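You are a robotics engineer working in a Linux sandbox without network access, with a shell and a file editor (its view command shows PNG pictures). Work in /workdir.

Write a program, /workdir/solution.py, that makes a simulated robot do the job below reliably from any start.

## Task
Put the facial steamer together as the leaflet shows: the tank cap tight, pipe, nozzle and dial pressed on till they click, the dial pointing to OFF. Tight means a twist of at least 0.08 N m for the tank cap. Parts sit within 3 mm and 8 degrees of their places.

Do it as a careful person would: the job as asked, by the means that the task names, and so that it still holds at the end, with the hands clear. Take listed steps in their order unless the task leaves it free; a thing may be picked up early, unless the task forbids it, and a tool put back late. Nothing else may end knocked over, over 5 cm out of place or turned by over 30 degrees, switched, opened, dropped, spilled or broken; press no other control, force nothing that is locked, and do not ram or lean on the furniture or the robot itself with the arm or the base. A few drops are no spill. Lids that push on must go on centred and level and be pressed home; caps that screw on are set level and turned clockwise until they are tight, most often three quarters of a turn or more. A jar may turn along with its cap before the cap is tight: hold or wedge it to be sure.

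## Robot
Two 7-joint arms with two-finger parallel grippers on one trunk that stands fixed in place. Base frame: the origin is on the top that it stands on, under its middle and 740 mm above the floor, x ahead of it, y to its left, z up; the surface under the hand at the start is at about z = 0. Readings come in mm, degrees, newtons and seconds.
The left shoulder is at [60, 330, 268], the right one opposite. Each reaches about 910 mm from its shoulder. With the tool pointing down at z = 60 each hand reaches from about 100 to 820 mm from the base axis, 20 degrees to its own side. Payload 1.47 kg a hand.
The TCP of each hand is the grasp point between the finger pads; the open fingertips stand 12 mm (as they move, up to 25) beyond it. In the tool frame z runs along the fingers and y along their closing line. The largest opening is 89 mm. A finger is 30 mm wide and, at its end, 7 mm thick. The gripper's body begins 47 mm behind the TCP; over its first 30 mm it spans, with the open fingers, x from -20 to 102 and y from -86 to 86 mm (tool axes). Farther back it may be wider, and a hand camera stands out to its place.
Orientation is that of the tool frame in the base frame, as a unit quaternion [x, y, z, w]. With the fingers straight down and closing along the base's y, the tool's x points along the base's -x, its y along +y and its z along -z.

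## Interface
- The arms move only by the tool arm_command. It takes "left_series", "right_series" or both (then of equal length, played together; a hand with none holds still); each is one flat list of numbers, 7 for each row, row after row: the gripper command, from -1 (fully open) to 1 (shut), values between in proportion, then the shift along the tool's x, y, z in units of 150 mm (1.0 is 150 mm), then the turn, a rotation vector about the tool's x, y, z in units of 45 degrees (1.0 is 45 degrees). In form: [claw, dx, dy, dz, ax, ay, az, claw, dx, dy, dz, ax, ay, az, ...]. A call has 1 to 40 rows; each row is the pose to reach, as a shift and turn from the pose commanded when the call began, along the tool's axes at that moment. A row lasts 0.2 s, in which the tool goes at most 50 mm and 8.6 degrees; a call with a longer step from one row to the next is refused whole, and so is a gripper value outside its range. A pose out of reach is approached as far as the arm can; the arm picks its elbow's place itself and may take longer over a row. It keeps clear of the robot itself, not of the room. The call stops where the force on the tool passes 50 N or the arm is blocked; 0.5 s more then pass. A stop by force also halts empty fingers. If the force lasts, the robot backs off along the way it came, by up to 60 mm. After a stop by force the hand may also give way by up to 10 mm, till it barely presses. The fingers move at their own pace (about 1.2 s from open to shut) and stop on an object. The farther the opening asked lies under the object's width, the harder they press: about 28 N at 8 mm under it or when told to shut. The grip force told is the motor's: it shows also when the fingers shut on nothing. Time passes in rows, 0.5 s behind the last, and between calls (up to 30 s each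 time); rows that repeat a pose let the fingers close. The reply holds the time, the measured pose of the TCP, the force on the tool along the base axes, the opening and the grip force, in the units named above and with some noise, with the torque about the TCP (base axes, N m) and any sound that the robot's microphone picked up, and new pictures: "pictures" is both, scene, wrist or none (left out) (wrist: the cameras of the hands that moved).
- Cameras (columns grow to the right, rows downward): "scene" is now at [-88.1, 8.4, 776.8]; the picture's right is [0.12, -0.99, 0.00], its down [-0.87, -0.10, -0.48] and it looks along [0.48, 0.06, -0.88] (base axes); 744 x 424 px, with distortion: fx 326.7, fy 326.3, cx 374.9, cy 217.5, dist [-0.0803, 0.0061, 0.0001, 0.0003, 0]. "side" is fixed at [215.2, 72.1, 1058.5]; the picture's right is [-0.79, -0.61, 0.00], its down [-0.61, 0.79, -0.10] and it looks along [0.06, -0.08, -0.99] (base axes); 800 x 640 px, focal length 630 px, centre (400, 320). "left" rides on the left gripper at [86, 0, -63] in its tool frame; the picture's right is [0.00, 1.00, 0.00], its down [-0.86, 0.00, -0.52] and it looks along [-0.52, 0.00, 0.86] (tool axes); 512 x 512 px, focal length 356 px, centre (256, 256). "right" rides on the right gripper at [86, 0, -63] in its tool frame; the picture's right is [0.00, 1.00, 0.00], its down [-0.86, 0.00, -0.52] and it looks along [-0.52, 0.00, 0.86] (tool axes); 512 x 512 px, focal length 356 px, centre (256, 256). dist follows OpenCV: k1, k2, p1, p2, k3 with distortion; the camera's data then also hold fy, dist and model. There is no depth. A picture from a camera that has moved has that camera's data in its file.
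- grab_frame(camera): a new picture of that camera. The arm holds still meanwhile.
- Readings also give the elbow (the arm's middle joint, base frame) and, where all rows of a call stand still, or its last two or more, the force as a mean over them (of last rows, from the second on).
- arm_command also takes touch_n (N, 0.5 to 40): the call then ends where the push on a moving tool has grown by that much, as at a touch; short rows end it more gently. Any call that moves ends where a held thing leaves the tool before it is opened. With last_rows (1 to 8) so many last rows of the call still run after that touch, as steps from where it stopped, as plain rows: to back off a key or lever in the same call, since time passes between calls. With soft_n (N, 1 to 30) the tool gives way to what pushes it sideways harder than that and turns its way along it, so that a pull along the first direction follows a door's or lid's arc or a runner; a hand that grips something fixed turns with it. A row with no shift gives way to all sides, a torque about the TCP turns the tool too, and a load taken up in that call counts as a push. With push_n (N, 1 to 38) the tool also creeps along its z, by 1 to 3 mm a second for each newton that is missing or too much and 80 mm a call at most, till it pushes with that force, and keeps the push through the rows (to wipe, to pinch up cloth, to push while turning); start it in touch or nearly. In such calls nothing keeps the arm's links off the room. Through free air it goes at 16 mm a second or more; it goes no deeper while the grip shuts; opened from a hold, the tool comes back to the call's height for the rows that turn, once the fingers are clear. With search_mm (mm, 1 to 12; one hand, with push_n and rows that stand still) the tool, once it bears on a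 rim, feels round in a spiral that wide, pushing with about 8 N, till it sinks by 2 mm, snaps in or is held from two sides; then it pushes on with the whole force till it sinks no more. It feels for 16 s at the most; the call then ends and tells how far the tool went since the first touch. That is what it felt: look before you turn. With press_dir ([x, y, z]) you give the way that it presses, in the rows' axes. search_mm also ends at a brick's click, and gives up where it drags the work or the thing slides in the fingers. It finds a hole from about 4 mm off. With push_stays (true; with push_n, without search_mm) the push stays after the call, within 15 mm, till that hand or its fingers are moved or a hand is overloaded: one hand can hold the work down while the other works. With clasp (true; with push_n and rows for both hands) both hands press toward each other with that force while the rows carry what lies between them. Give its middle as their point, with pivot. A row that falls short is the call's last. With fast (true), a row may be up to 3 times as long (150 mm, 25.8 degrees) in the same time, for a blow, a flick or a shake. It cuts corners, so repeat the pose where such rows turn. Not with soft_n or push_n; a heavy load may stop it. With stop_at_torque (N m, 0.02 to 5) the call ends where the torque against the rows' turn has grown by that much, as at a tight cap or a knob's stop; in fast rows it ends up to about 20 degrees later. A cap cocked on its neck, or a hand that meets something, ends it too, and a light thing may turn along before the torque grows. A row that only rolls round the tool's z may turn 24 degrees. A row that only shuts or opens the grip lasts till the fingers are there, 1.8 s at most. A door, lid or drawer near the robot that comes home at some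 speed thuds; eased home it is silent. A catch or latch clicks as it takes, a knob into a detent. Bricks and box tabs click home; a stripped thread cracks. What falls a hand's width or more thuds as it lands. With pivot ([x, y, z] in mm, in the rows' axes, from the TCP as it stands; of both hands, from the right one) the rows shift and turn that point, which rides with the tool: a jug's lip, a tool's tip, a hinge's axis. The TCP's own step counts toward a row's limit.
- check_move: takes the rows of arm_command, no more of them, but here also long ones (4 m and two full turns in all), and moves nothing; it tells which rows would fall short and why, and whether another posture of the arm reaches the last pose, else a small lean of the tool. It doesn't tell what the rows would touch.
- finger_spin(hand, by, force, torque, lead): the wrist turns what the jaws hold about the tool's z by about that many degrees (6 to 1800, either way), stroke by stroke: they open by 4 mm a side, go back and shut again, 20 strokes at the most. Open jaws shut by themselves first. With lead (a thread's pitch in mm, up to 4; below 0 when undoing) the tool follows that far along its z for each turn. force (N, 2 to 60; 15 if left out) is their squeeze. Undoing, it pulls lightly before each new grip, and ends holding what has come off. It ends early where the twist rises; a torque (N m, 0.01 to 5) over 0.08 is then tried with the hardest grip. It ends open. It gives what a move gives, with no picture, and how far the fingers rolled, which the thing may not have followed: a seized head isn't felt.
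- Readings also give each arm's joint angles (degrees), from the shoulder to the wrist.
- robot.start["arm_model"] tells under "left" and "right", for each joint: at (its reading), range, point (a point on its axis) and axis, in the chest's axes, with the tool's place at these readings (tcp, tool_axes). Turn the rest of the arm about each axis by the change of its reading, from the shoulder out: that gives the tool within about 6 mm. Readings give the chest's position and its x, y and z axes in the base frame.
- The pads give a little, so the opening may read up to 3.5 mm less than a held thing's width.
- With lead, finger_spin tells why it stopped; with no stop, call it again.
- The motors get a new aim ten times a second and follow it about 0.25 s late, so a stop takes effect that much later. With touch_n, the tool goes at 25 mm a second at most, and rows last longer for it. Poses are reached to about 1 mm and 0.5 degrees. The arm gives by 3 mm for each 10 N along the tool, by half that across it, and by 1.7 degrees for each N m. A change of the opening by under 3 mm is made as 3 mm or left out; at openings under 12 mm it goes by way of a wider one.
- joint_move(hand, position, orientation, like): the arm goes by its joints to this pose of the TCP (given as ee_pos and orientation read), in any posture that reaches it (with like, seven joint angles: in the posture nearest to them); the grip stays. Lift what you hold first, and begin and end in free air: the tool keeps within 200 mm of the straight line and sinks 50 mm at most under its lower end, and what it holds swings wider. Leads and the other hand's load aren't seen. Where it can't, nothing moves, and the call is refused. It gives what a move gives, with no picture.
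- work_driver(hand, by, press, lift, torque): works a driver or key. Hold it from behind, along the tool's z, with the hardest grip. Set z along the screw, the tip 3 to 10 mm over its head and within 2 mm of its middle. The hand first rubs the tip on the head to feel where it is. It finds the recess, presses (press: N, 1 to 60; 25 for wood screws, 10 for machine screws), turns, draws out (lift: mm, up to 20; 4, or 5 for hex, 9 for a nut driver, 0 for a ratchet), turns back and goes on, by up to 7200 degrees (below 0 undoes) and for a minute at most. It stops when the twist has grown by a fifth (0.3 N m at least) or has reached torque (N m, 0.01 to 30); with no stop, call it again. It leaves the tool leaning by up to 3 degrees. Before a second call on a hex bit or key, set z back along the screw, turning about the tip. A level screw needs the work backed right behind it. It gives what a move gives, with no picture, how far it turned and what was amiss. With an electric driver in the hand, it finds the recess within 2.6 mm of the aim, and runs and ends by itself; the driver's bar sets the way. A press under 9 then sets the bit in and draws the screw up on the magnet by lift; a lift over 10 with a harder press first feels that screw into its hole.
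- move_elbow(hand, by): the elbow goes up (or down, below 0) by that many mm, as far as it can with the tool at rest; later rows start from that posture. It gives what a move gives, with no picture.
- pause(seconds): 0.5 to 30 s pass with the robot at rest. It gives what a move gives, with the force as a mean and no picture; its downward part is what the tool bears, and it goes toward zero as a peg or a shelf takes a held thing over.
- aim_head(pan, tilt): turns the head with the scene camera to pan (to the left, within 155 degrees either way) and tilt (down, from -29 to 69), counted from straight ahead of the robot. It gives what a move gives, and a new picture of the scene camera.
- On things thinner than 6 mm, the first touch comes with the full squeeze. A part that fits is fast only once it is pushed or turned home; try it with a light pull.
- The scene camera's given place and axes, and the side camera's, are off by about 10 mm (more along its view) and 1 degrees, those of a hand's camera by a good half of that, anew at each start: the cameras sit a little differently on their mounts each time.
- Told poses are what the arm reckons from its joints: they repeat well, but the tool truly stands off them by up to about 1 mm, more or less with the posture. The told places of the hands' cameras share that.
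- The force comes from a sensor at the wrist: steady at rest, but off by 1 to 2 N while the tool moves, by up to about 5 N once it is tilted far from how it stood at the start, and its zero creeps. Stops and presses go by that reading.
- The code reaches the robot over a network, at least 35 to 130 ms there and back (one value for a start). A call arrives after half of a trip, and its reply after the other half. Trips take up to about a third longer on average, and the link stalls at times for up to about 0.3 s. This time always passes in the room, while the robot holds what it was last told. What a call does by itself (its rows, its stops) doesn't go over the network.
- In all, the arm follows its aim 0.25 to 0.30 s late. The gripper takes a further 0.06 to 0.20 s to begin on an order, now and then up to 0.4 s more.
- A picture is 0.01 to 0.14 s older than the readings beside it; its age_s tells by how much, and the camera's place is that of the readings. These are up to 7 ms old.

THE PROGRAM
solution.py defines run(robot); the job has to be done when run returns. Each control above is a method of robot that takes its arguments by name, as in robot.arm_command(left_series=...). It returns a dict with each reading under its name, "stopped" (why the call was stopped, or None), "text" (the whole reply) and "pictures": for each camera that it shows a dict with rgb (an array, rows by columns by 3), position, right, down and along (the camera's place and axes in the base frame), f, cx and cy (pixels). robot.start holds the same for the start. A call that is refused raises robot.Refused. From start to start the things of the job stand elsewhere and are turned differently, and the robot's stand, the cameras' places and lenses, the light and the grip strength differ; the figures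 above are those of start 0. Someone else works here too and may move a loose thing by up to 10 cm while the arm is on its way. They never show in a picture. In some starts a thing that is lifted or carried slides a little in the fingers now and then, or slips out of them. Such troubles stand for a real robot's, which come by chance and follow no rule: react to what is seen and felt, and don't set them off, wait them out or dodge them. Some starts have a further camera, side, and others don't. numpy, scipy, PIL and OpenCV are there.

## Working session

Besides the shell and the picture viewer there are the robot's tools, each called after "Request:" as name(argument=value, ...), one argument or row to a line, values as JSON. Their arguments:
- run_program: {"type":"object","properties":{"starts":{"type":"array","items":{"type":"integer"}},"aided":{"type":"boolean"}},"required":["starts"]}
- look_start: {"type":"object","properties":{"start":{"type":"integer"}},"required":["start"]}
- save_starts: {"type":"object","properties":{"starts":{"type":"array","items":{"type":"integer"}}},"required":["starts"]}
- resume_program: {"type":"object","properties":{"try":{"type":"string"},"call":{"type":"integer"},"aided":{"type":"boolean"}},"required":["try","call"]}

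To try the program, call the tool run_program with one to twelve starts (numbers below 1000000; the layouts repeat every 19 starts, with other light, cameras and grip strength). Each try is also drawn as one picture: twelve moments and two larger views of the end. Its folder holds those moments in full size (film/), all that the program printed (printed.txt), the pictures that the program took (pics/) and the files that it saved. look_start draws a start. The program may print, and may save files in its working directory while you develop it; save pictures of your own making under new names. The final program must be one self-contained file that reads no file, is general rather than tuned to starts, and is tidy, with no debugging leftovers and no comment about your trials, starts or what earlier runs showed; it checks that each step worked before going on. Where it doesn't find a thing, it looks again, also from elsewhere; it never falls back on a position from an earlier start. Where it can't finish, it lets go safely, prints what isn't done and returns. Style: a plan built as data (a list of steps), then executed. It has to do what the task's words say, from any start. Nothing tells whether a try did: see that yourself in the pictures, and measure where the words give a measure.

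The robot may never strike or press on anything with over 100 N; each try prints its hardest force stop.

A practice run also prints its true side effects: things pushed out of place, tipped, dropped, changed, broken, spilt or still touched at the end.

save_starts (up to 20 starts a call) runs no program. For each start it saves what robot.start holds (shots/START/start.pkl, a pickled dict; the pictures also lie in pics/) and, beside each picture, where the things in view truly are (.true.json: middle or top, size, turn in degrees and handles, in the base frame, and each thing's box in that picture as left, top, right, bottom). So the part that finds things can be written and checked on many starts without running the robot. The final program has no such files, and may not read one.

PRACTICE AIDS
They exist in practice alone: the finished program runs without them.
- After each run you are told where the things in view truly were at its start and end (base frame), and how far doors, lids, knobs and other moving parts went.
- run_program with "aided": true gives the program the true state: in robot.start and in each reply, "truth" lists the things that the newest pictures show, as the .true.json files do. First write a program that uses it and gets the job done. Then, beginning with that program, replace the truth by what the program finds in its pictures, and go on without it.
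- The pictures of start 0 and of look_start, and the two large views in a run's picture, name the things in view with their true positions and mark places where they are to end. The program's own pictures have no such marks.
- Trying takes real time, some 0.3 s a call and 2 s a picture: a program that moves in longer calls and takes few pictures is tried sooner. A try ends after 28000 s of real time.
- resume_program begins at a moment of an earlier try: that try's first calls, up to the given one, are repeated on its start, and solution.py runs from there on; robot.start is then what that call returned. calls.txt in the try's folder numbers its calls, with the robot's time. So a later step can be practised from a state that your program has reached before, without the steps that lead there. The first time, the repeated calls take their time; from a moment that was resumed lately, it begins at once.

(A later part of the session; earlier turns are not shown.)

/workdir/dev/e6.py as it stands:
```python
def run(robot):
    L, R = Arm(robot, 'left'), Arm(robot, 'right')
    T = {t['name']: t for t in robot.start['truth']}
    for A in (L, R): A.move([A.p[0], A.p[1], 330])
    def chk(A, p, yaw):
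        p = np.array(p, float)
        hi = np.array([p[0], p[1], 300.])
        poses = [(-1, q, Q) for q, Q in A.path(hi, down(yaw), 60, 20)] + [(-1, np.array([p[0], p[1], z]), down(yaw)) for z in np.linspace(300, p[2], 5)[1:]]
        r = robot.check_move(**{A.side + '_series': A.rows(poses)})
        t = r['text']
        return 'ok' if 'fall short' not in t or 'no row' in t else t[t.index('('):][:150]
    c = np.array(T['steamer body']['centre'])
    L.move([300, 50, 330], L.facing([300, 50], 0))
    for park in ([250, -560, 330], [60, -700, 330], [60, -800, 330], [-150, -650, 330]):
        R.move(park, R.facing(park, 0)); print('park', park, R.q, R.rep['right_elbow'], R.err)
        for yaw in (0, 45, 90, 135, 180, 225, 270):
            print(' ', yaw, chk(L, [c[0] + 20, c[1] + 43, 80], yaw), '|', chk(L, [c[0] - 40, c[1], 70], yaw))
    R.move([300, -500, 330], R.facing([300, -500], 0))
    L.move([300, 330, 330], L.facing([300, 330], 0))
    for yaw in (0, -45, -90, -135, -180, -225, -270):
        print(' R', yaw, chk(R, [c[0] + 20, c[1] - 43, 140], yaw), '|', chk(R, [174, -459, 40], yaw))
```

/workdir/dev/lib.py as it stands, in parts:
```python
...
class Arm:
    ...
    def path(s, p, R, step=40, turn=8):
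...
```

```bash
cd /workdir; cat runs/007_start10/printed.txt | cut -c1-320
```

```text
park [250, -560, 330] [-44.7 -35.5  -4.2 131.7  -2.3  83.8   2.2] [-34.1, -243.0, 537.0] [-0.2  0.1  0. ]
  0 (row 8: the arm would meet the other arm; short by 18.0 mm and 0.0 degrees; another posture of the arm reaches the last pose) | (row 6: the arm would meet the other arm; short by 21.0 mm and 8.0 degrees; no clear posture reaches the last pose from here; it does with the tool tu
  45 (row 6: the arm would meet the other arm; short by 7.0 mm and 0.0 degrees; another posture of the arm reaches the last pose) | (row 7: the arm would meet the other arm; short by 23.0 mm and 5.0 degrees; no clear posture reaches the last pose from here; it does with the tool tu
  90 ok | (row 7: the arm would meet the other arm; short by 53.0 mm and 6.0 degrees; no clear posture reaches the last pose from here; it does with the tool tu
  135 (row 7: the arm would meet the other arm; short by 28.0 mm and 0.0 degrees; another posture of the arm reaches the last pose) | (row 7: the arm would meet the other arm; short by 52.0 mm and 0.0 degrees; no clear posture reaches the last pose from here; it does with the tool tu
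  180 ok | (row 7: the arm would meet the other arm; short by 17.0 mm and 2.0 degrees; no clear posture reaches the last pose from here; it does with the tool tu
  225 ok | (row 7: the arm would meet the other arm; short by 13.0 mm and 3.0 degrees; no clear posture reaches the last pose from here; it does with the tool tu
  270 ok | (row 7: the arm would meet the other arm; short by 39.0 mm and 15.0 degrees; no clear posture reaches the last pose from here; it does with the tool t
park [60, -700, 330] [-61.1 -23.2 -23.3 120.9  -9.   80.8   8.8] [7.0, -278.1, 556.0] [ 1.1 -0.2 -0.6]
  0 (row 7: the arm would meet the other arm; short by 6.0 mm and 3.0 degrees; another posture of the arm reaches the last pose) | (row 6: the arm would meet the other arm; short by 42.0 mm and 15.0 degrees; no clear posture reaches the last pose from here; it does with the tool t
  45 (row 5: the arm would meet the other arm; short by 14.0 mm and 4.0 degrees; another posture of the arm reaches the last pose) | (row 6: the arm would meet the other arm; short by 25.0 mm and 6.0 degrees; no clear posture reaches the last pose from here; it does with the tool tu
  90 ok | (row 6: the arm would meet the other arm; short by 17.0 mm and 2.0 degrees; no clear posture reaches the last pose from here; it does with the tool tu
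  135 (row 6: the arm would meet the other arm; short by 40.0 mm and 0.0 degrees; another posture of the arm reaches the last pose) | (row 6: the arm would meet the other arm; short by 25.0 mm and 0.0 degrees; no clear posture reaches the last pose from here; it does with the tool tu
  180 ok | (row 7: the arm would meet the other arm; short by 44.0 mm and 6.0 degrees; no clear posture reaches the last pose from here; it does with the tool tu
  225 ok | (row 7: the arm would meet the other arm; short by 41.0 mm and 11.0 degrees; no clear posture reaches the last pose from here; it does with the tool t
  270 ok | (row 7: the arm would meet the other arm; short by 41.0 mm and 15.0 degrees; no clear posture reaches the last pose from here; it does with the tool t
park [60, -800, 330] [-59.8  -2.3 -29.5 102.4  -1.2  79.6   1. ] [55.1, -372.2, 563.2] [0.3 0.4 0.6]
  0 ok | (row 6: the arm would meet the other arm; short by 39.0 mm and 14.0 degrees; no clear posture reaches the last pose from here; it does with the tool t
  45 (row 5: the arm would meet the other arm; short by 18.0 mm and 5.0 degrees; another posture of the arm reaches the last pose) | (row 6: the arm would meet the other arm; short by 31.0 mm and 8.0 degrees; no clear posture reaches the last pose from here; it does with the tool tu
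  90 ok | (row 7: the arm would meet the other arm; short by 42.0 mm and 5.0 degrees; no clear posture reaches the last pose from here; it does with the tool tu
  135 (row 6: the arm would meet the other arm; short by 38.0 mm and 0.0 degrees; another posture of the arm reaches the last pose) | (row 6: the arm would meet the other arm; short by 22.0 mm and 0.0 degrees; no clear posture reaches the last pose from here; it does with the tool tu
  180 ok | (row 7: the arm would meet the other arm; short by 47.0 mm and 7.0 degrees; no clear posture reaches the last pose from here; it does with the tool tu
  225 ok | (row 7: the arm would meet the other arm; short by 40.0 mm and 11.0 degrees; no clear posture reaches the last pose from here; it does with the tool t
  270 ok | (row 7: the arm would meet the other arm; short by 34.0 mm and 14.0 degrees; no clear posture reaches the last pose from here; it does with the tool t
park [-150, -650, 330] [-78.9 -24.6 -35.8 119.  -14.1  81.3  13.1] [14.1, -254.1, 552.0] [-0.3  0.8 -0.2]
  0 (row 7: the arm would meet the other arm; short by 10.0 mm and 5.0 degrees; another posture of the arm reaches the last pose) | (row 6: the arm would meet the other arm; short by 50.0 mm and 18.0 degrees; no clear posture reaches the last pose from here; it does with the tool t
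  45 (row 5: the arm would meet the other arm; short by 24.0 mm and 7.0 degrees; another posture of the arm reaches the last pose) | (row 6: the arm would meet the other arm; short by 34.0 mm and 8.0 degrees; no clear posture reaches the last pose from here; it does with the tool tu
  90 ok | (row 6: the arm would meet the other arm; short by 17.0 mm and 2.0 degrees; no clear posture reaches the last pose from here; it does with the tool tu
  135 (row 5: the arm would meet the other arm; short by 8.0 mm and 0.0 degrees; another posture of the arm reaches the last pose) | (row 6: the arm would meet the other arm; short by 37.0 mm and 0.0 degrees; no clear posture reaches the last pose from here; it does with the tool tu
  180 ok | (row 7: the arm would meet the other arm; short by 47.0 mm and 7.0 degrees; no clear posture reaches the last pose from here; it does with the tool tu
  225 ok | (row 7: the arm would meet the other arm; short by 50.0 mm and 13.0 degrees; no clear posture reaches the last pose from here; it does with the tool t
  270 ok | (row 7: the arm would meet the other arm; short by 42.0 mm and 16.0 degrees; no clear posture reaches the last pose from here; it does with the tool t
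 R 0 (row 13: the arm would meet the robot's body; short by 9.0 mm and 0.0 degrees; another posture of the arm reaches the last pose) | (row 12: the arm would meet the robot's body; short by 10.0 mm and 0.0 degrees; another posture of the arm reaches the last pose)
 R -45 ok | (row 12: the arm would meet the robot's body; short by 49.0 mm and 0.0 degrees; no clear posture reaches the last pose from here; it does with the too
 R -90 ok | ok
 R -135 ok | ok
 R -180 ok | ok
 R -225 ok | ok
 R -270 ok | ok
```

View /workdir/runs/006_start10/film.png

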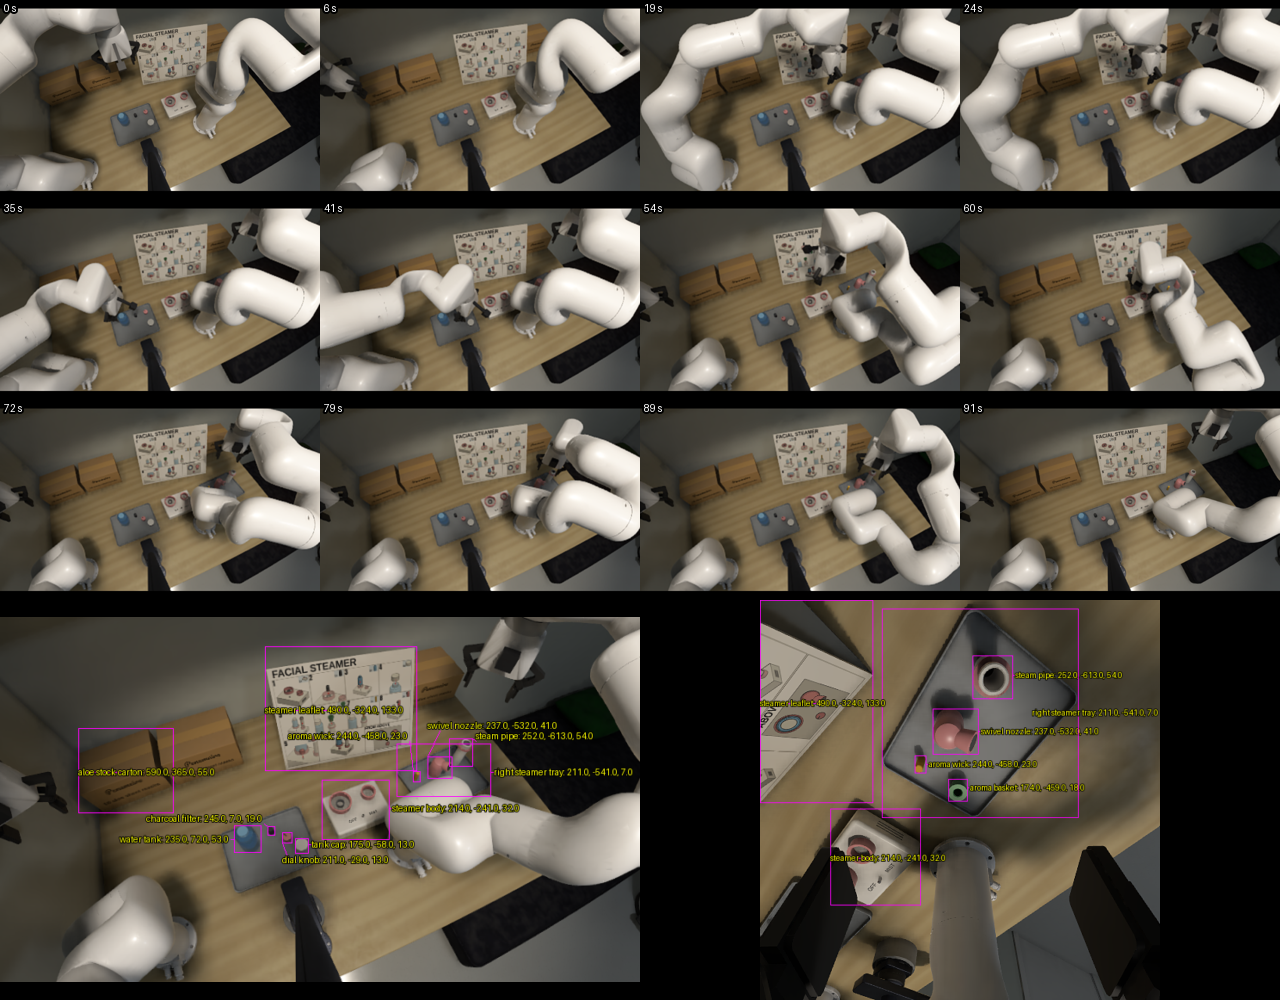

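```bash
cd /workdir
python3 - <<'E'
import sys; sys.path.insert(0,'/workdir/dev')
from vz import *
import pickle
ims=[]
for s in (3,16):
  log=pickle.load(open(f'runs/006_start{s}/log.pkl','rb'))
  for t,h,r in log:
    p=r['pictures'][h]; R=Rot.from_quat(r[h+'_orientation'])
    d=p['position']-np.array(r[h+'_ee_pos'])
    if s==3 or h=='left': print(s,t,h,R.inv().apply(d), d-R.apply([86.3,0,-62.9]),np.array(r[h+'_joint angles']))
for s in (3,10,13,16):
  log=pickle.load(open(f'runs/006_start{s}/log.pkl','rb'))
  ims.append(np.hstack([cv2.resize(r['pictures'][h]['rgb'][::-1,::-1,::-1],(300,300),interpolation=cv2.INTER_AREA) for t,h,r in [log[i] for i in (5,6,13,16,18)]]))
cv2.imwrite('dev/a.png',np.vstack(ims))
E
```

```text
3 body far left [ 86.89  -0.89 -63.41] [ 1.07 -0.01  0.5 ] [ 46.6 -26.    9.1 136.1   4.3  69.8  -4. ]
3 body near left [ 86.78  -1.08 -62.91] [1.17 0.19 0.  ] [ 45.7 -13.2  11.7 151.9   4.2  41.3  -3.3]
3 body left [ 84.99  -0.67 -63.46] [1.47 0.15 0.57] [ 59.9 -20.   -2.6 148.   -1.1  51.8 -89. ]
3 body left [ 86.81  -0.98 -63.45] [1.1  0.11 0.55] [ 45.2 -20.4  11.8 147.8   5.1  52.2  -4.1]
3 body left [ 87.29   0.7  -63.37] [ 1.22 -0.05  0.47] [ 31.8 -21.7  24.6 147.6  11.2  52.9  80.9]
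3 tray left [ 87.39   0.35 -63.17] [ 1.13 -0.14  0.27] [ 16.3 -55.4 -18.9 151.3 -15.5  82.9  18.2]
3 charcoal filter left [ 86.66  -0.98 -63.15] [ 1.04 -0.1   0.25] [ 42.3 -45.6 -45.6 171.1 -40.   52.1 -41.3]
3 water tank left [ 86.99  -1.3  -63.12] [1.47 0.07 0.22] [ 30.2 -59.8 -39.2 164.9 -35.   72.3 -39. ]
3 tank cap left [ 86.13  -1.32 -63.22] [ 1.33 -0.02  0.31] [ 52.3 -57.7 -38.2 180.9 -38.6  57.1 -44.9]
3 dial knob left [ 86.12  -1.18 -63.32] [1.18 0.19 0.42] [ 58.5 -37.8 -48.1 169.5 -39.7  45.5 -42. ]
3 body far right [ 86.52   0.18 -62.55] [ 0.26  0.11 -0.35] [ 30.7 -13.2  29.9 123.6   7.2  68.2  -5.9]
3 body near right [ 86.33   0.39 -62.8 ] [ 0.36 -0.15 -0.11] [ 30.4   0.3  32.9 138.   -0.1  41.9   0.2]
3 body right [ 86.4   -0.21 -62.9 ] [0.18 0.14 0.  ] [ 27.4  -6.9  35.4 134.1   5.1  51.6  86.3]
3 body right [ 86.36   0.33 -63.  ] [ 0.33 -0.1   0.1 ] [ 33.4  -6.5  29.4 134.3   4.1  51.5  -3.5]
3 body right [ 85.98   0.14 -62.76] [ 0.34 -0.02 -0.14] [ 38.9  -6.3  24.1 134.4   3.3  51.3 -92.5]
3 tray right [ 86.41  -0.34 -62.81] [ 0.02  0.35 -0.09] [  0.4 -55.6  10.2 152.8   8.6  82.4 -10.2]
3 steam pipe right [ 86.55   0.26 -62.49] [ 0.21 -0.29 -0.41] [-12.1 -52.7   5.3 168.7   4.6  64.   -3.9]
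3 swivel nozzle right [ 86.27  -0.15 -62.82] [-0.07  0.14 -0.08] [  3.4 -50.7  13.5 171.7  12.1  58.7  -9.3]
3 aroma wick right [ 86.53   0.01 -62.7 ] [ 0.2  0.1 -0.2] [ 11.7 -31.6  21.3 168.1  16.2  42.9 -11.7]
3 aroma basket right [ 86.47  -0.02 -62.7 ] [ 0.12  0.13 -0.2 ] [ 24.2 -47.4  23.8 177.6  23.1  49.8 -15.7]
16 body far left [ 80.96   0.4  -57.35] [-3.73  3.86 -5.54] [ 28.3 -32.2  18.3 139.5  10.1  71.8  -9.6]
16 body near left [ 81.02  -0.   -57.12] [-3.37  4.08 -5.77] [ 28.  -18.9  23.6 156.   11.   42.1  -8.1]
16 body left [ 82.74   1.37 -57.31] [ 1.89  3.31 -5.59] [ 43.7 -25.1   6.6 151.9   3.4  52.8 -92.7]
16 body left [ 81.09  -0.12 -57.25] [-3.23  4.11 -5.64] [ 27.8 -26.4  22.  151.3  11.9  54.   -9.8]
16 body left [ 82.36  -1.3  -57.15] [-3.85 -1.52 -5.76] [ 11.  -31.   38.  150.8  22.3  56.6  71.8]
16 tray left [ 81.87  -1.27 -57.16] [-4.6   0.45 -5.73] [  1.9 -52.5  -9.  151.7  -7.2  80.6   8.1]
16 charcoal filter left [ 81.45   0.38 -57.33] [-1.59  4.61 -5.56] [ 27.5 -38.7 -27.5 172.4 -24.1  45.7 -52.6]
16 water tank left [ 81.14  -0.03 -57.26] [-2.58  4.46 -5.65] [ 17.  -53.7 -27.7 166.4 -24.1  65.9 -49.5]
16 tank cap left [ 81.62   1.06 -57.05] [-0.41  4.77 -5.86] [ 52.6 -58.1 -39.6 180.9 -39.7  57.3 -45. ]
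16 dial knob left [ 81.52   0.61 -56.92] [-0.64  4.79 -5.98] [ 59.  -38.4 -48.9 169.5 -40.7  45.9 -41.5]
```

View /workdir/dev/a.png

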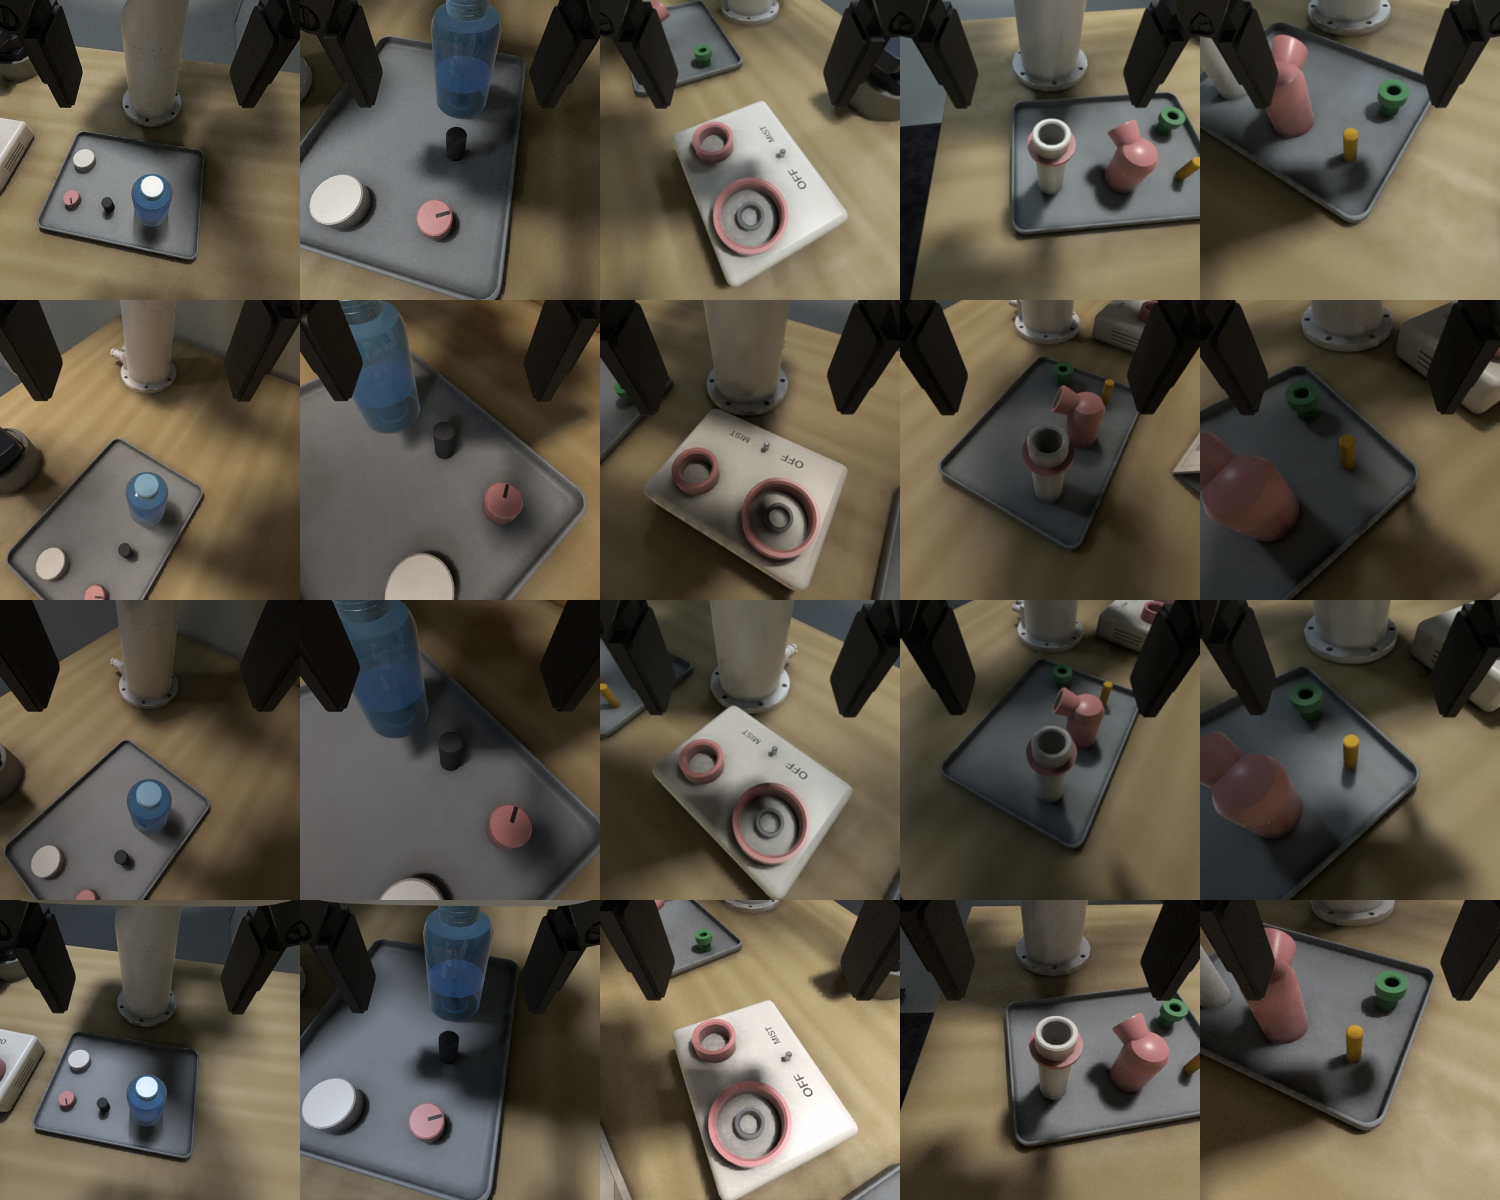

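```bash
cd /workdir
mkdir -p src; cat > src/a_geom.py <<'E'
import math
from dataclasses import dataclass, field

import cv2
import numpy as np
from scipy.ndimage import map_coordinates
from scipy.optimize import least_squares
from scipy.spatial.transform import Rotation


# ----------------------------------------------------------------------------
# Poses: 4 x 4 matrices, in mm and degrees
# ----------------------------------------------------------------------------

def pose(shift=(0, 0, 0), turn=(0, 0, 0)):
    """The pose with this shift and this rotation vector."""
    matrix = np.eye(4)
    matrix[:3, :3] = Rotation.from_rotvec(np.array(turn, float), degrees=True).as_matrix()
    matrix[:3, 3] = shift
    return matrix


def upright(x, y, z, yaw=0.0):
    return pose((x, y, z), (0, 0, yaw))


def inverse(matrix):
    return np.linalg.inv(matrix)


def apply(matrix, points):
    return np.asarray(points, float) @ matrix[:3, :3].T + matrix[:3, 3]


def shifted(matrix, shift):
    """The pose moved along the base axes."""
    return pose(shift) @ matrix


def turn_of(matrix):
    return Rotation.from_matrix(matrix[:3, :3]).as_rotvec(degrees=True)


def bearing(vector):
    return math.degrees(math.atan2(vector[1], vector[0]))


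def heading(angle):
    return np.array([math.cos(math.radians(angle)), math.sin(math.radians(angle)), 0.0])


def wrap(angle):
    return (angle + 180.0) % 360.0 - 180.0


def tilt_of(matrix):
    """How far the pose's z axis leans from straight up."""
    return math.degrees(math.acos(np.clip(matrix[2, 2], -1, 1)))


def gap(a, b):
    """The level distance between two poses."""
    return float(np.linalg.norm(a[:2, 3] - b[:2, 3]))


# ----------------------------------------------------------------------------
# Solids
# ----------------------------------------------------------------------------

class Turned:
    """A solid of revolution about its z axis, from a list of (radius, height) corners.

    tints names the colour of each face between two corners; one name stands for all.
    """

    def __init__(self, corners, tints, place=None):
        self.corners = np.array(corners, float)
        self.tints = [tints] * (len(corners) - 1) if isinstance(tints, str) else list(tints)
        self.place = np.eye(4) if place is None else place

    def hit(self, eye, rays):
        """For each ray, the depth of the first face that it meets, and that face's number."""
        (r0, z0), (r1, z1) = self.corners[:-1].T, self.corners[1:].T
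        flat = z0 == z1
        rise = np.where(flat, 1.0, z1 - z0)
        slope = (r1 - r0) / rise
        dx, dy, dz = (rays[:, [k]] for k in range(3))
        start, growth = r0 + slope * (eye[2] - z0), slope * dz
        a = dx * dx + dy * dy - growth * growth
        b = eye[0] * dx + eye[1] * dy - start * growth
        c = eye[0] ** 2 + eye[1] ** 2 - start * start
        with np.errstate(invalid="ignore", divide="ignore"):
            root = np.sqrt(b * b - a * c)
            depth = np.full(a.shape, np.inf)
            for t in ((-b - root) / a, (-b + root) / a):
                share = (eye[2] + t * dz - z0) / rise
                depth = np.where((share >= 0) & (share <= 1) & (t > 0) & (t < depth), t, depth)
            t = (z0 - eye[2]) / dz
            radius = np.hypot(eye[0] + t * dx, eye[1] + t * dy)
            on_ring = (radius >= np.minimum(r0, r1)) & (radius <= np.maximum(r0, r1)) & (t > 0)
        depth = np.where(flat, np.where(on_ring, t, np.inf), depth)
        return depth.min(axis=1), depth.argmin(axis=1)

    def lines(self, eye, spacing):
        """Points and directions along the rims and along the flanks as seen from the eye."""
        points, directions = [], []
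        for radius, height in self.corners:
            if radius > 0:
                count = max(12, round(2 * math.pi * radius / spacing))
                angle = np.arange(count) * 2 * math.pi / count
                cos, sin = np.cos(angle), np.sin(angle)
                points.append(np.c_[radius * cos, radius * sin, np.full(count, height)])
                directions.append(np.c_[-sin, cos, 0 * cos])
        for (r0, z0), (r1, z1) in zip(self.corners[:-1], self.corners[1:]):
            if z0 == z1:
                continue
            cosine = (r0 + (r1 - r0) / (z1 - z0) * (eye[2] - z0)) / max(math.hypot(*eye[:2]), 1e-6)
            if abs(cosine) < 1:
                for sign in (-1, 1):
                    out = heading(bearing(eye) + sign * math.degrees(math.acos(cosine)))
                    line = segment(out * r0 + (0, 0, z0), out * r1 + (0, 0, z1), spacing)
                    points.append(line[0])
                    directions.append(line[1])
        return np.vstack(points), np.vstack(directions)

    def distance(self, points):
        """How far the points lie outside the cylinder round this solid."""
        low, high = self.corners[:, 1].min(), self.corners[:, 1].max()
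        radial = np.hypot(points[..., 0], points[..., 1]) - self.corners[:, 0].max()
        axial = np.maximum(low - points[..., 2], points[..., 2] - high)
        return np.hypot(np.maximum(radial, 0), np.maximum(axial, 0)) + np.minimum(np.maximum(radial, axial), 0)


class Box:
    """A block between two opposite corners."""

    def __init__(self, low, high, tint="other", place=None):
        self.low, self.high = np.minimum(low, high).astype(float), np.maximum(low, high).astype(float)
        self.tints = [tint]
        self.place = np.eye(4) if place is None else place

    def hit(self, eye, rays):
        with np.errstate(invalid="ignore", divide="ignore"):
            t0, t1 = (self.low - eye) / rays, (self.high - eye) / rays
        near, far = np.minimum(t0, t1).max(axis=1), np.maximum(t0, t1).min(axis=1)
        return np.where((near <= far) & (near > 0), near, np.inf), np.zeros(len(rays), int)

    def lines(self, eye, spacing):
        corners = [np.where(np.array([k & 1, k & 2, k & 4]) > 0, self.high, self.low) for k in range(8)]
        pieces = [segment(corners[k], corners[k | bit], spacing)
                  for k in range(8) for bit in (1, 2, 4) if not k & bit]
        return np.vstack([p[0] for p in pieces]), np.vstack([p[1] for p in pieces])

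    def distance(self, points):
        beyond = np.maximum(self.low - points, points - self.high)
        return np.linalg.norm(np.maximum(beyond, 0), axis=-1) + np.minimum(beyond.max(axis=-1), 0)


def segment(start, end, spacing):
    """Evenly spread points between two points, with the direction at each."""
    length = np.linalg.norm(end - start)
    count = max(1, round(length / spacing))
    share = (np.arange(count)[:, None] + 0.5) / count
    return start + share * (end - start), np.tile((end - start) / length, (count, 1))


def placed(solids, where):
    """The solids of a thing, each with its pose in the base frame."""
    return [(solid, where @ solid.place) for solid in solids]


def cast(scene, eye, rays):
    """For each ray, the depth and the tint of what it meets first in the scene."""
    depth, tint = np.full(len(rays), np.inf), np.full(len(rays), "", dtype="U8")
    for solid, where in scene:
        back = inverse(where)
        found, face = solid.hit(apply(back, eye), rays @ back[:3, :3].T)
        nearer = found < depth
        depth[nearer], tint[nearer] = found[nearer], np.array(solid.tints)[face[nearer]]
    return depth, tint
E
cat > dev/geo1.py <<'E'
import sys,pickle; sys.path.insert(0,'/workdir/dev')
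exec(open('/workdir/src/a_geom.py').read())
np.set_printoptions(precision=2, suppress=True, linewidth=200)
NOM=np.eye(4); NOM[:3,:3]=Rotation.from_matrix(np.array([[0,1,0],[-.8564,0,-.5164],[-.5164,0,.8564]]).T).as_matrix()
class View:
    def __init__(s,rep,h,mode='mix'):
        p=rep['pictures'][h]; s.rgb=p['rgb'].astype(np.float32); s.f=p['f']; s.c=np.array([p['cx'],p['cy']])-.5; s.w=rep[h+'_width']
        s.tool=np.eye(4); s.tool[:3,:3]=Rotation.from_quat(rep[h+'_orientation']).as_matrix(); s.tool[:3,3]=rep[h+'_ee_pos']
        s.told=np.eye(4); s.told[:3,:3]=Rotation.from_matrix(np.array([p['right'],p['down'],p['along']]).T).as_matrix(); s.told[:3,3]=p['position']
        s.mount=inverse(s.tool)@s.told
        if mode!='tool': s.tool[:3,:3]=s.told[:3,:3]@NOM[:3,:3].T
        if mode=='cam': s.tool[:3,3]=s.told[:3,3]-s.tool[:3,:3]@[86.3,0,-62.9]
        s.cam=s.tool@s.mount
    def set(s,mount): s.cam=s.tool@mount
    def project(s,P):
        q=(P-s.cam[:3,3])@s.cam[:3,:3]; return q[...,:2]/q[...,2:]*s.f+s.c
    def rays(s,uv): return np.c_[(uv-s.c)/s.f,np.ones(len(uv))]@s.cam[:3,:3].T
    def chan(s,t):
        w={'pink':(1,-1.4,.4),'green':(-.6,1,-.4),'yellow':(.2,.8,-1),'blue':(-1,0,1),'white':(.33,.33,.33),'dark':(-.33,-.33,-.33)}[t]
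        return s.rgb@np.array(w,np.float32)
def fingers(w):
    tip=np.interp(w,[0,12,24,36,52,70,89],[24.4,25.3,25.2,24.6,22.7,18.5,12.3])
    return [Box((-19,k*(w/2-2),tip+2),(19,k*(w/2+25),-60)) for k in(-1,1)]
def outline(v,solids,where,others,tints,spacing=2.,clear=2.):
    scene=placed(solids,where)+others; eye=v.cam[:3,3]; P=[];D=[];I=[]
    for i,so in enumerate(solids):
        if not set(so.tints)&set(tints): continue
        p,d=so.lines(apply(inverse(where@so.place),eye),spacing); P.append(apply(so.place,p)); D.append(d@so.place[:3,:3].T); I.append(np.full(len(p),i))
    P,D,I=np.vstack(P),np.vstack(D),np.concatenate(I)
    W=apply(where,P); uv=v.project(W); t=v.project(apply(where,P+.1*D))-uv; n=np.c_[-t[:,1],t[:,0]]/np.linalg.norm(t,axis=1)[:,None]
    z=(W-eye)@v.cam[:3,2]
    (da,ta),(db,tb),(_,fa),(_,fb)=[cast(scene,eye,v.rays(uv+k*n)) for k in(.1,-.1,clear,-clear)]
    flip=np.isin(ta,tints); inside=np.where(flip,ta,tb); n[flip]*=-1
    ok=(ta!=tb)&(ta==fa)&(tb==fb)&np.isin(inside,tints)&(np.maximum(da,db)>z-1)&(np.minimum(da,db)>z-8)&(uv>8).all(1)&(uv<503).all(1)&(ta!='other')&(tb!='other')
    return P[ok],n[ok],inside[ok],I[ok],np.where(flip,tb,ta)[ok]
def edges(v,uv,n,tint,reach):
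    k=np.arange(-reach-1,reach+1.01,.25); off=np.zeros(len(uv)); st=np.zeros(len(uv))
    for t in set(tint):
        m=tint==t; im=cv2.GaussianBlur(v.chan(t),(0,0),.7); tan=np.c_[-n[m,1],n[m,0]]
        pr=0
        for a in(-1,0,1):
            q=uv[m,None]+k[None,:,None]*n[m,None]+a*tan[:,None]; pr=pr+map_coordinates(im,[q[...,1],q[...,0]],order=1,mode='nearest')/3
        g=pr[:,:-8]-pr[:,8:]; j=np.clip(g.argmax(1),1,g.shape[1]-2); r=np.arange(len(j))
        a,b,c=g[r,j-1],g[r,j],g[r,j+1]
        off[m]=k[4:-4][j]+.25*np.clip(.5*(a-c)/np.minimum(a-2*b+c,-1e-6),-1,1); st[m]=b
    return off,st
def show(v,sets,box=None,S=3):
    im=cv2.resize(np.clip(255*(v.rgb[:,:,::-1]/255)**.7,0,255).astype(np.uint8),None,fx=S,fy=S,interpolation=cv2.INTER_CUBIC)
    for uv,col in sets:
        for u in uv: cv2.circle(im,tuple(np.round((u+.5)*S-.5).astype(int)),1,col,-1)
    return im
def ring(x,y,ro,ri,ch,z0,z1): return Turned([(ro,z0),(ro,z1),(ri+ch,z1),(ri,z1-ch),(ri,z0)],'pink',pose((x,y,0)))
def body(g):
    return [ring(-g[0]/2,20+g[1]*0,g[2],g[3],2,g[6],g[7]),ring(g[0]/2,20,g[4],g[5],2,g[6],g[8]),Box((-85,-62.5,0),(85,62.5,g[6]),'plate')]
E
cat > dev/geo2.py <<'E'
exec(open('/workdir/dev/geo1.py').read())
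def coarse(v,so,B):
    P,n,t,_,_=outline(v,so,B,placed(fingers(v.w),v.tool),['pink']); uv=v.project(apply(B,P)); im=cv2.GaussianBlur(v.chan('pink'),(0,0),1)
    best=max(((np.mean(map_coordinates(im,(uv+[a,b]-2*n).T[::-1],order=1)-map_coordinates(im,(uv+[a,b]+2*n).T[::-1],order=1)),a,b) for a in range(-36,37,2) for b in range(-36,37,2)))
    return np.array(best[1:],float)
def run(s,h,mode,g0,free,verbose=False):
    log=pickle.load(open(f'/workdir/runs/006_start{s}/log.pkl','rb'))
    L=[r for t,hh,r in log if hh==h and t.startswith('body')]
    V=[View(r,h,mode) for r in L]; tr=[t for t in L[-1]['truth'] if t['name']=='steamer body'][0]
    M0=NOM.copy(); M0[:3,3]=np.mean([v.mount[:3,3] for v in V],0)
    def un(x):
        g=g0.copy(); g[free]+=x[10:]
        return M0@pose(x[:3],x[3:6]),upright(tr['centre'][0]+x[6],tr['centre'][1]+x[7],x[9],tr['yaw']+x[8]),g
    x=np.zeros(10+len(free))
    for it,reach in enumerate((6,4,3,2,2,2,2,2)):
        M,B,g=un(x); obs=[]
        for v in V:
            v.set(M); so=body(g); P,n,t,I,_=outline(v,so,B,placed(fingers(v.w),v.tool),['pink']); uv=v.project(apply(B,P))
            if it==0: uv=uv+coarse(v,so,B)
            off,st=edges(v,uv,n,t,reach)
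            c=np.array([so[i].place[:3,3] for i in I]); rad=np.hypot(*(P-c)[:,:2].T); u=(P-c)*[1,1,0]/rad[:,None]
            ro=np.where(I==0,g[2],g[4]); outer=rad>ro-.5; top=np.where(I==0,g[7],g[8]); sh=(P[:,2]-g[6])/(top-g[6])
            obs.append((P,n,uv+off[:,None]*n,I,u,outer,sh))
        def res(x):
            M,B,h_=un(x); d=h_-g; out=[]
            for v,(P,n,q,I,u,outer,sh) in zip(V,obs):
                v.set(M); dr=np.where(I==0,np.where(outer,d[2],d[3]),np.where(outer,d[4],d[5]))
                Q=P+u*dr[:,None]; Q[:,0]+=np.where(I==0,-.5,.5)*d[0]; Q[:,2]+=d[6]*(1-sh)+sh*np.where(I==0,d[7],d[8])
                out.append(((v.project(apply(B,Q))-q)*n).sum(1))
            res.parts=out
            return np.r_[np.concatenate(out),x[:3]/6*.5,x[3:6]/.6*.5,x[9]/.7*2]
        x=least_squares(res,x,loss='soft_l1' if it<2 else 'cauchy',f_scale=.5).x
    res(x); M,B,g=un(x)
    print(s,h,mode,'mount',M[:3,3],x[3:6],'body',x[6:10],'g',g,'mad',np.array([np.median(abs(r)) for r in res.parts]))
    return V,M,B,g
if __name__=='__main__':
  g0=np.array([86,0,31,27,20,15.5,45,63,63.])
  for mode in('mix','tool'):
    for s,h in((3,'left'),(3,'right'),(16,'left'),(16,'right'),(10,'right'),(13,'right')):
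        run(s,h,mode,g0,[0,2,3,4,5,6,8])
E
time python3 dev/geo2.py
```

```text
3 left mix mount [ 91.71   3.52 -72.25] [-0.21 -0.02  0.03] body [ 2.6  -0.47  0.35  0.01] g [85.56  0.   31.28 26.3  20.85 15.3  45.22 63.   62.07] mad [0.16 0.21 0.18 0.23 0.18]Traceback (most recent call last):
  File "/workdir/dev/geo2.py", line 40, in <module>
    run(s,h,mode,g0,[0,2,3,4,5,6,8])
    ~~~^^^^^^^^^^^^^^^^^^^^^^^^^^^^^
  File "/workdir/dev/geo2.py", line 21, in run
    c=np.array([so[i].place[:3,3] for i in I]); rad=np.hypot(*(P-c)[:,:2].T); u=(P-c)*[1,1,0]/rad[:,None]
                                                               ~^~
ValueError: operands could not be broadcast together with shapes (0,3) (0,) 

real	0m2.374s
user	0m3.658s
sys	0m0.156s
```

```bash
cd /workdir; cat > dev/geo3.py <<'E'
src=open('/workdir/dev/geo2.py').read().split("if __name__")[0]; exec(src)
g0=np.array([86,0,31,26.5,21,15.5,45,63,63.])
V,M,B,g=run(3,'left','mix',g0,[0,2,3,4,5,6,8])
ims=[]
for v in V[1:4]:
    P,n,t,I,_=outline(v,body(g),B,placed(fingers(v.w),v.tool),['pink']); uv=v.project(apply(B,P))
    ims.append(cv2.resize(show(v,[(uv,(0,255,0))]),None,fx=.33,fy=.33,interpolation=cv2.INTER_AREA))
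log=pickle.load(open(f'/workdir/runs/006_start3/log.pkl','rb'))
for r in [r for t,hh,r in log if hh=='right' and t.startswith('body')][:3]:
    v=View(r,'right'); P,n,t,I,_=outline(v,body(g),B,placed(fingers(v.w),v.tool),['pink']); uv=v.project(apply(B,P))
    ims.append(cv2.resize(show(v,[(uv,(0,255,0)),(uv+coarse(v,body(g),B),(255,0,0))]),None,fx=.33,fy=.33,interpolation=cv2.INTER_AREA))
cv2.imwrite('dev/a.png',np.vstack([np.hstack(ims[:3]),np.hstack(ims[3:])]))
E
python3 dev/geo3.py
```

```text
3 left mix mount [ 91.71   3.52 -72.25] [-0.21 -0.02  0.03] body [ 2.6  -0.47  0.35  0.01] g [85.56  0.   31.28 26.3  20.85 15.3  45.22 63.   62.07] mad [0.16 0.21 0.18 0.23 0.18]
```

View /workdir/dev/a.png

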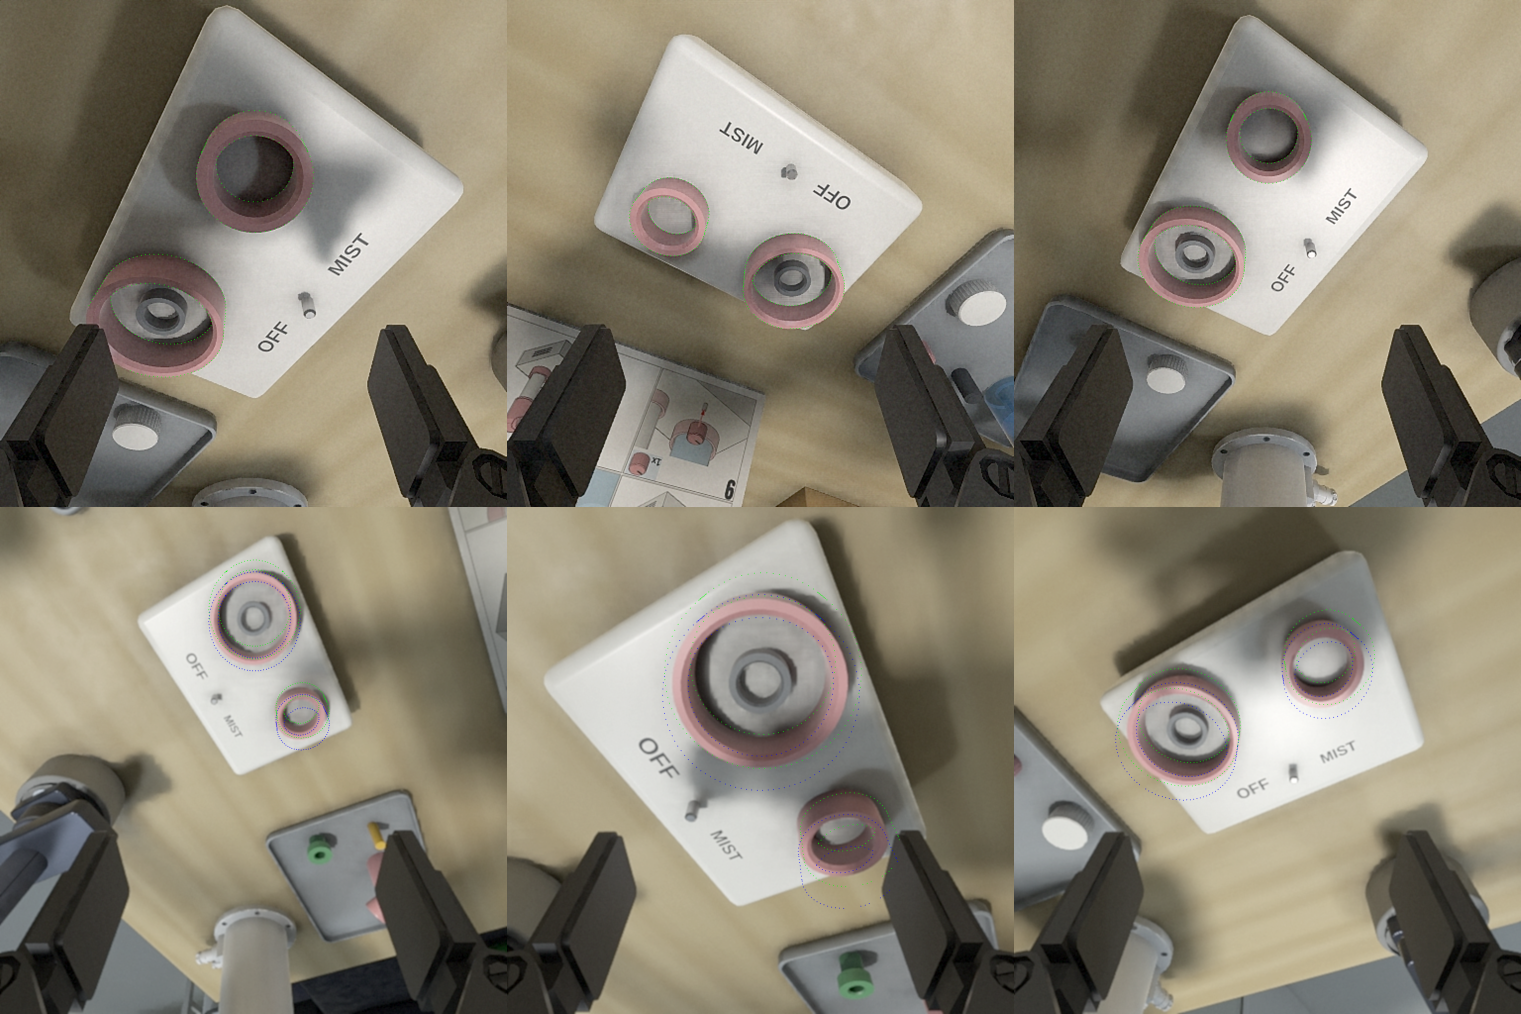

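```bash
cd /workdir; python3 - <<'E'
s=open('dev/geo2.py').read()
a=s.index('def coarse'); b=s.index('def run')
s=s[:a]+'''def coarse(v,so,B):
    P,n,t,_,_=outline(v,so,B,placed(fingers(v.w),v.tool),['pink']); W=apply(B,P); im=cv2.GaussianBlur(v.chan('pink'),(0,0),1)
    best=(-1e9,)
    g=np.array([(a,b) for a in range(-50,51,2) for b in range(-50,51,2)],float)
    for dz in np.arange(-21,22,3):
        uv=v.project(W+dz*v.cam[:3,2]); q=uv[None]+g[:,None]
        f=lambda q: im[np.clip(q[...,1].round().astype(int),0,511),np.clip(q[...,0].round().astype(int),0,511)]
        sc=(f(q-2*n)-f(q+2*n)).mean(1); k=sc.argmax()
        if sc[k]>best[0]: best=(sc[k],q[k]-v.project(W))
    return best[1]
'''+s[b:]
s=s.replace("np.array([86,0,31,27,20,15.5,45,63,63.])","np.array([85.5,0,31,26.5,21,15.5,45,63,62.])")
open('dev/geo2.py','w').write(s)
E
time python3 dev/geo2.py
```

```text
3 left mix mount [ 91.71   3.52 -72.25] [-0.21 -0.02  0.03] body [ 2.6  -0.47  0.35  0.01] g [85.56  0.   31.28 26.3  20.85 15.3  45.22 63.   62.07] mad [0.16 0.21 0.18 0.23 0.18]
3 right mix mount [ 91.56  13.55 -75.24] [ 0.3  -4.12  6.62] body [ 2.26 -1.03 -6.98  0.  ] g [85.79  0.   31.42 26.33 20.89 15.27 45.33 63.   61.72] mad [0.26 0.23 0.23 0.21 0.24]
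16 left mix mount [ 90.35  -3.45 -76.15] [ 0.14  0.54 -2.38] body [ 2.09 -0.87  2.4  -0.02] g [86.05  0.   31.46 26.43 20.96 15.31 45.2  63.   61.97] mad [0.19 0.19 0.15 0.21 0.16]
16 right mix mount [ 84.38 -13.87 -60.02] [ -0.7    6.29 -10.58] body [ 2.07 -1.31 11.8  -0.01] g [86.02  0.   31.53 26.46 20.93 15.36 45.26 63.   61.82] mad [0.27 0.37 0.25 0.28 0.25]
10 right mix mount [ 81.64  -1.51 -68.34] [ 0.3   0.07 -0.75] body [ 1.59 -0.77  1.46 -0.01] g [86.    0.   31.47 26.33 20.98 15.1  45.6  63.   61.83] mad [0.23 0.35 0.25 0.28 0.26]
13 right mix mount [ 84.5    4.58 -70.69] [-0.28 -1.27  0.29] body [ 2.41 -1.14 -1.03 -0.01] g [86.12  0.   31.43 26.39 20.99 15.26 45.26 63.   61.53] mad [0.23 0.3  0.27 0.24 0.18]
3 left tool mount [ 91.71  -2.1  -72.07] [-0.23  1.82 -3.11] body [ 2.55 -0.43  4.02  0.03] g [85.46  0.   31.25 26.28 20.82 15.29 45.27 63.   62.15] mad [0.18 0.24 0.2  0.25 0.19]
3 right tool mount [ 92.5    1.34 -75.18] [ 0.27 -0.21  0.03] body [ 2.33 -0.78  0.7  -0.  ] g [85.78  0.   31.41 26.33 20.89 15.26 45.3  63.   61.69] mad [0.28 0.23 0.23 0.22 0.26]
16 left tool mount [ 89.45 -14.32 -76.  ] [ 0.    4.1  -8.52] body [ 2.22 -0.72  9.55  0.02] g [86.01  0.   31.45 26.42 20.9  15.31 45.29 63.   62.2 ] mad [0.21 0.21 0.18 0.25 0.18]
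16 right tool mount [ 84.61 -12.59 -59.74] [-0.77  5.84 -9.78] body [ 2.01 -1.38 10.93 -0.02] g [85.91  0.   31.48 26.41 20.9  15.38 45.36 63.   61.96] mad [0.27 0.34 0.26 0.27 0.24]
10 right tool mount [ 82.05  -1.44 -68.04] [ 0.13  0.   -0.29] body [ 1.61 -0.41  0.91 -0.01] g [86.01  0.   31.47 26.35 20.97 15.1  45.57 63.   61.74] mad [0.24 0.35 0.3  0.27 0.28]
13 right tool mount [ 84.54   3.36 -70.6 ] [-0.3  -0.86 -0.39] body [ 2.38 -1.   -0.23 -0.01] g [86.12  0.   31.43 26.38 21.01 15.22 45.19 63.   61.33] mad [0.22 0.3  0.26 0.26 0.17]
real	0m34.854s
user	0m39.576s
sys	0m3.020s
```

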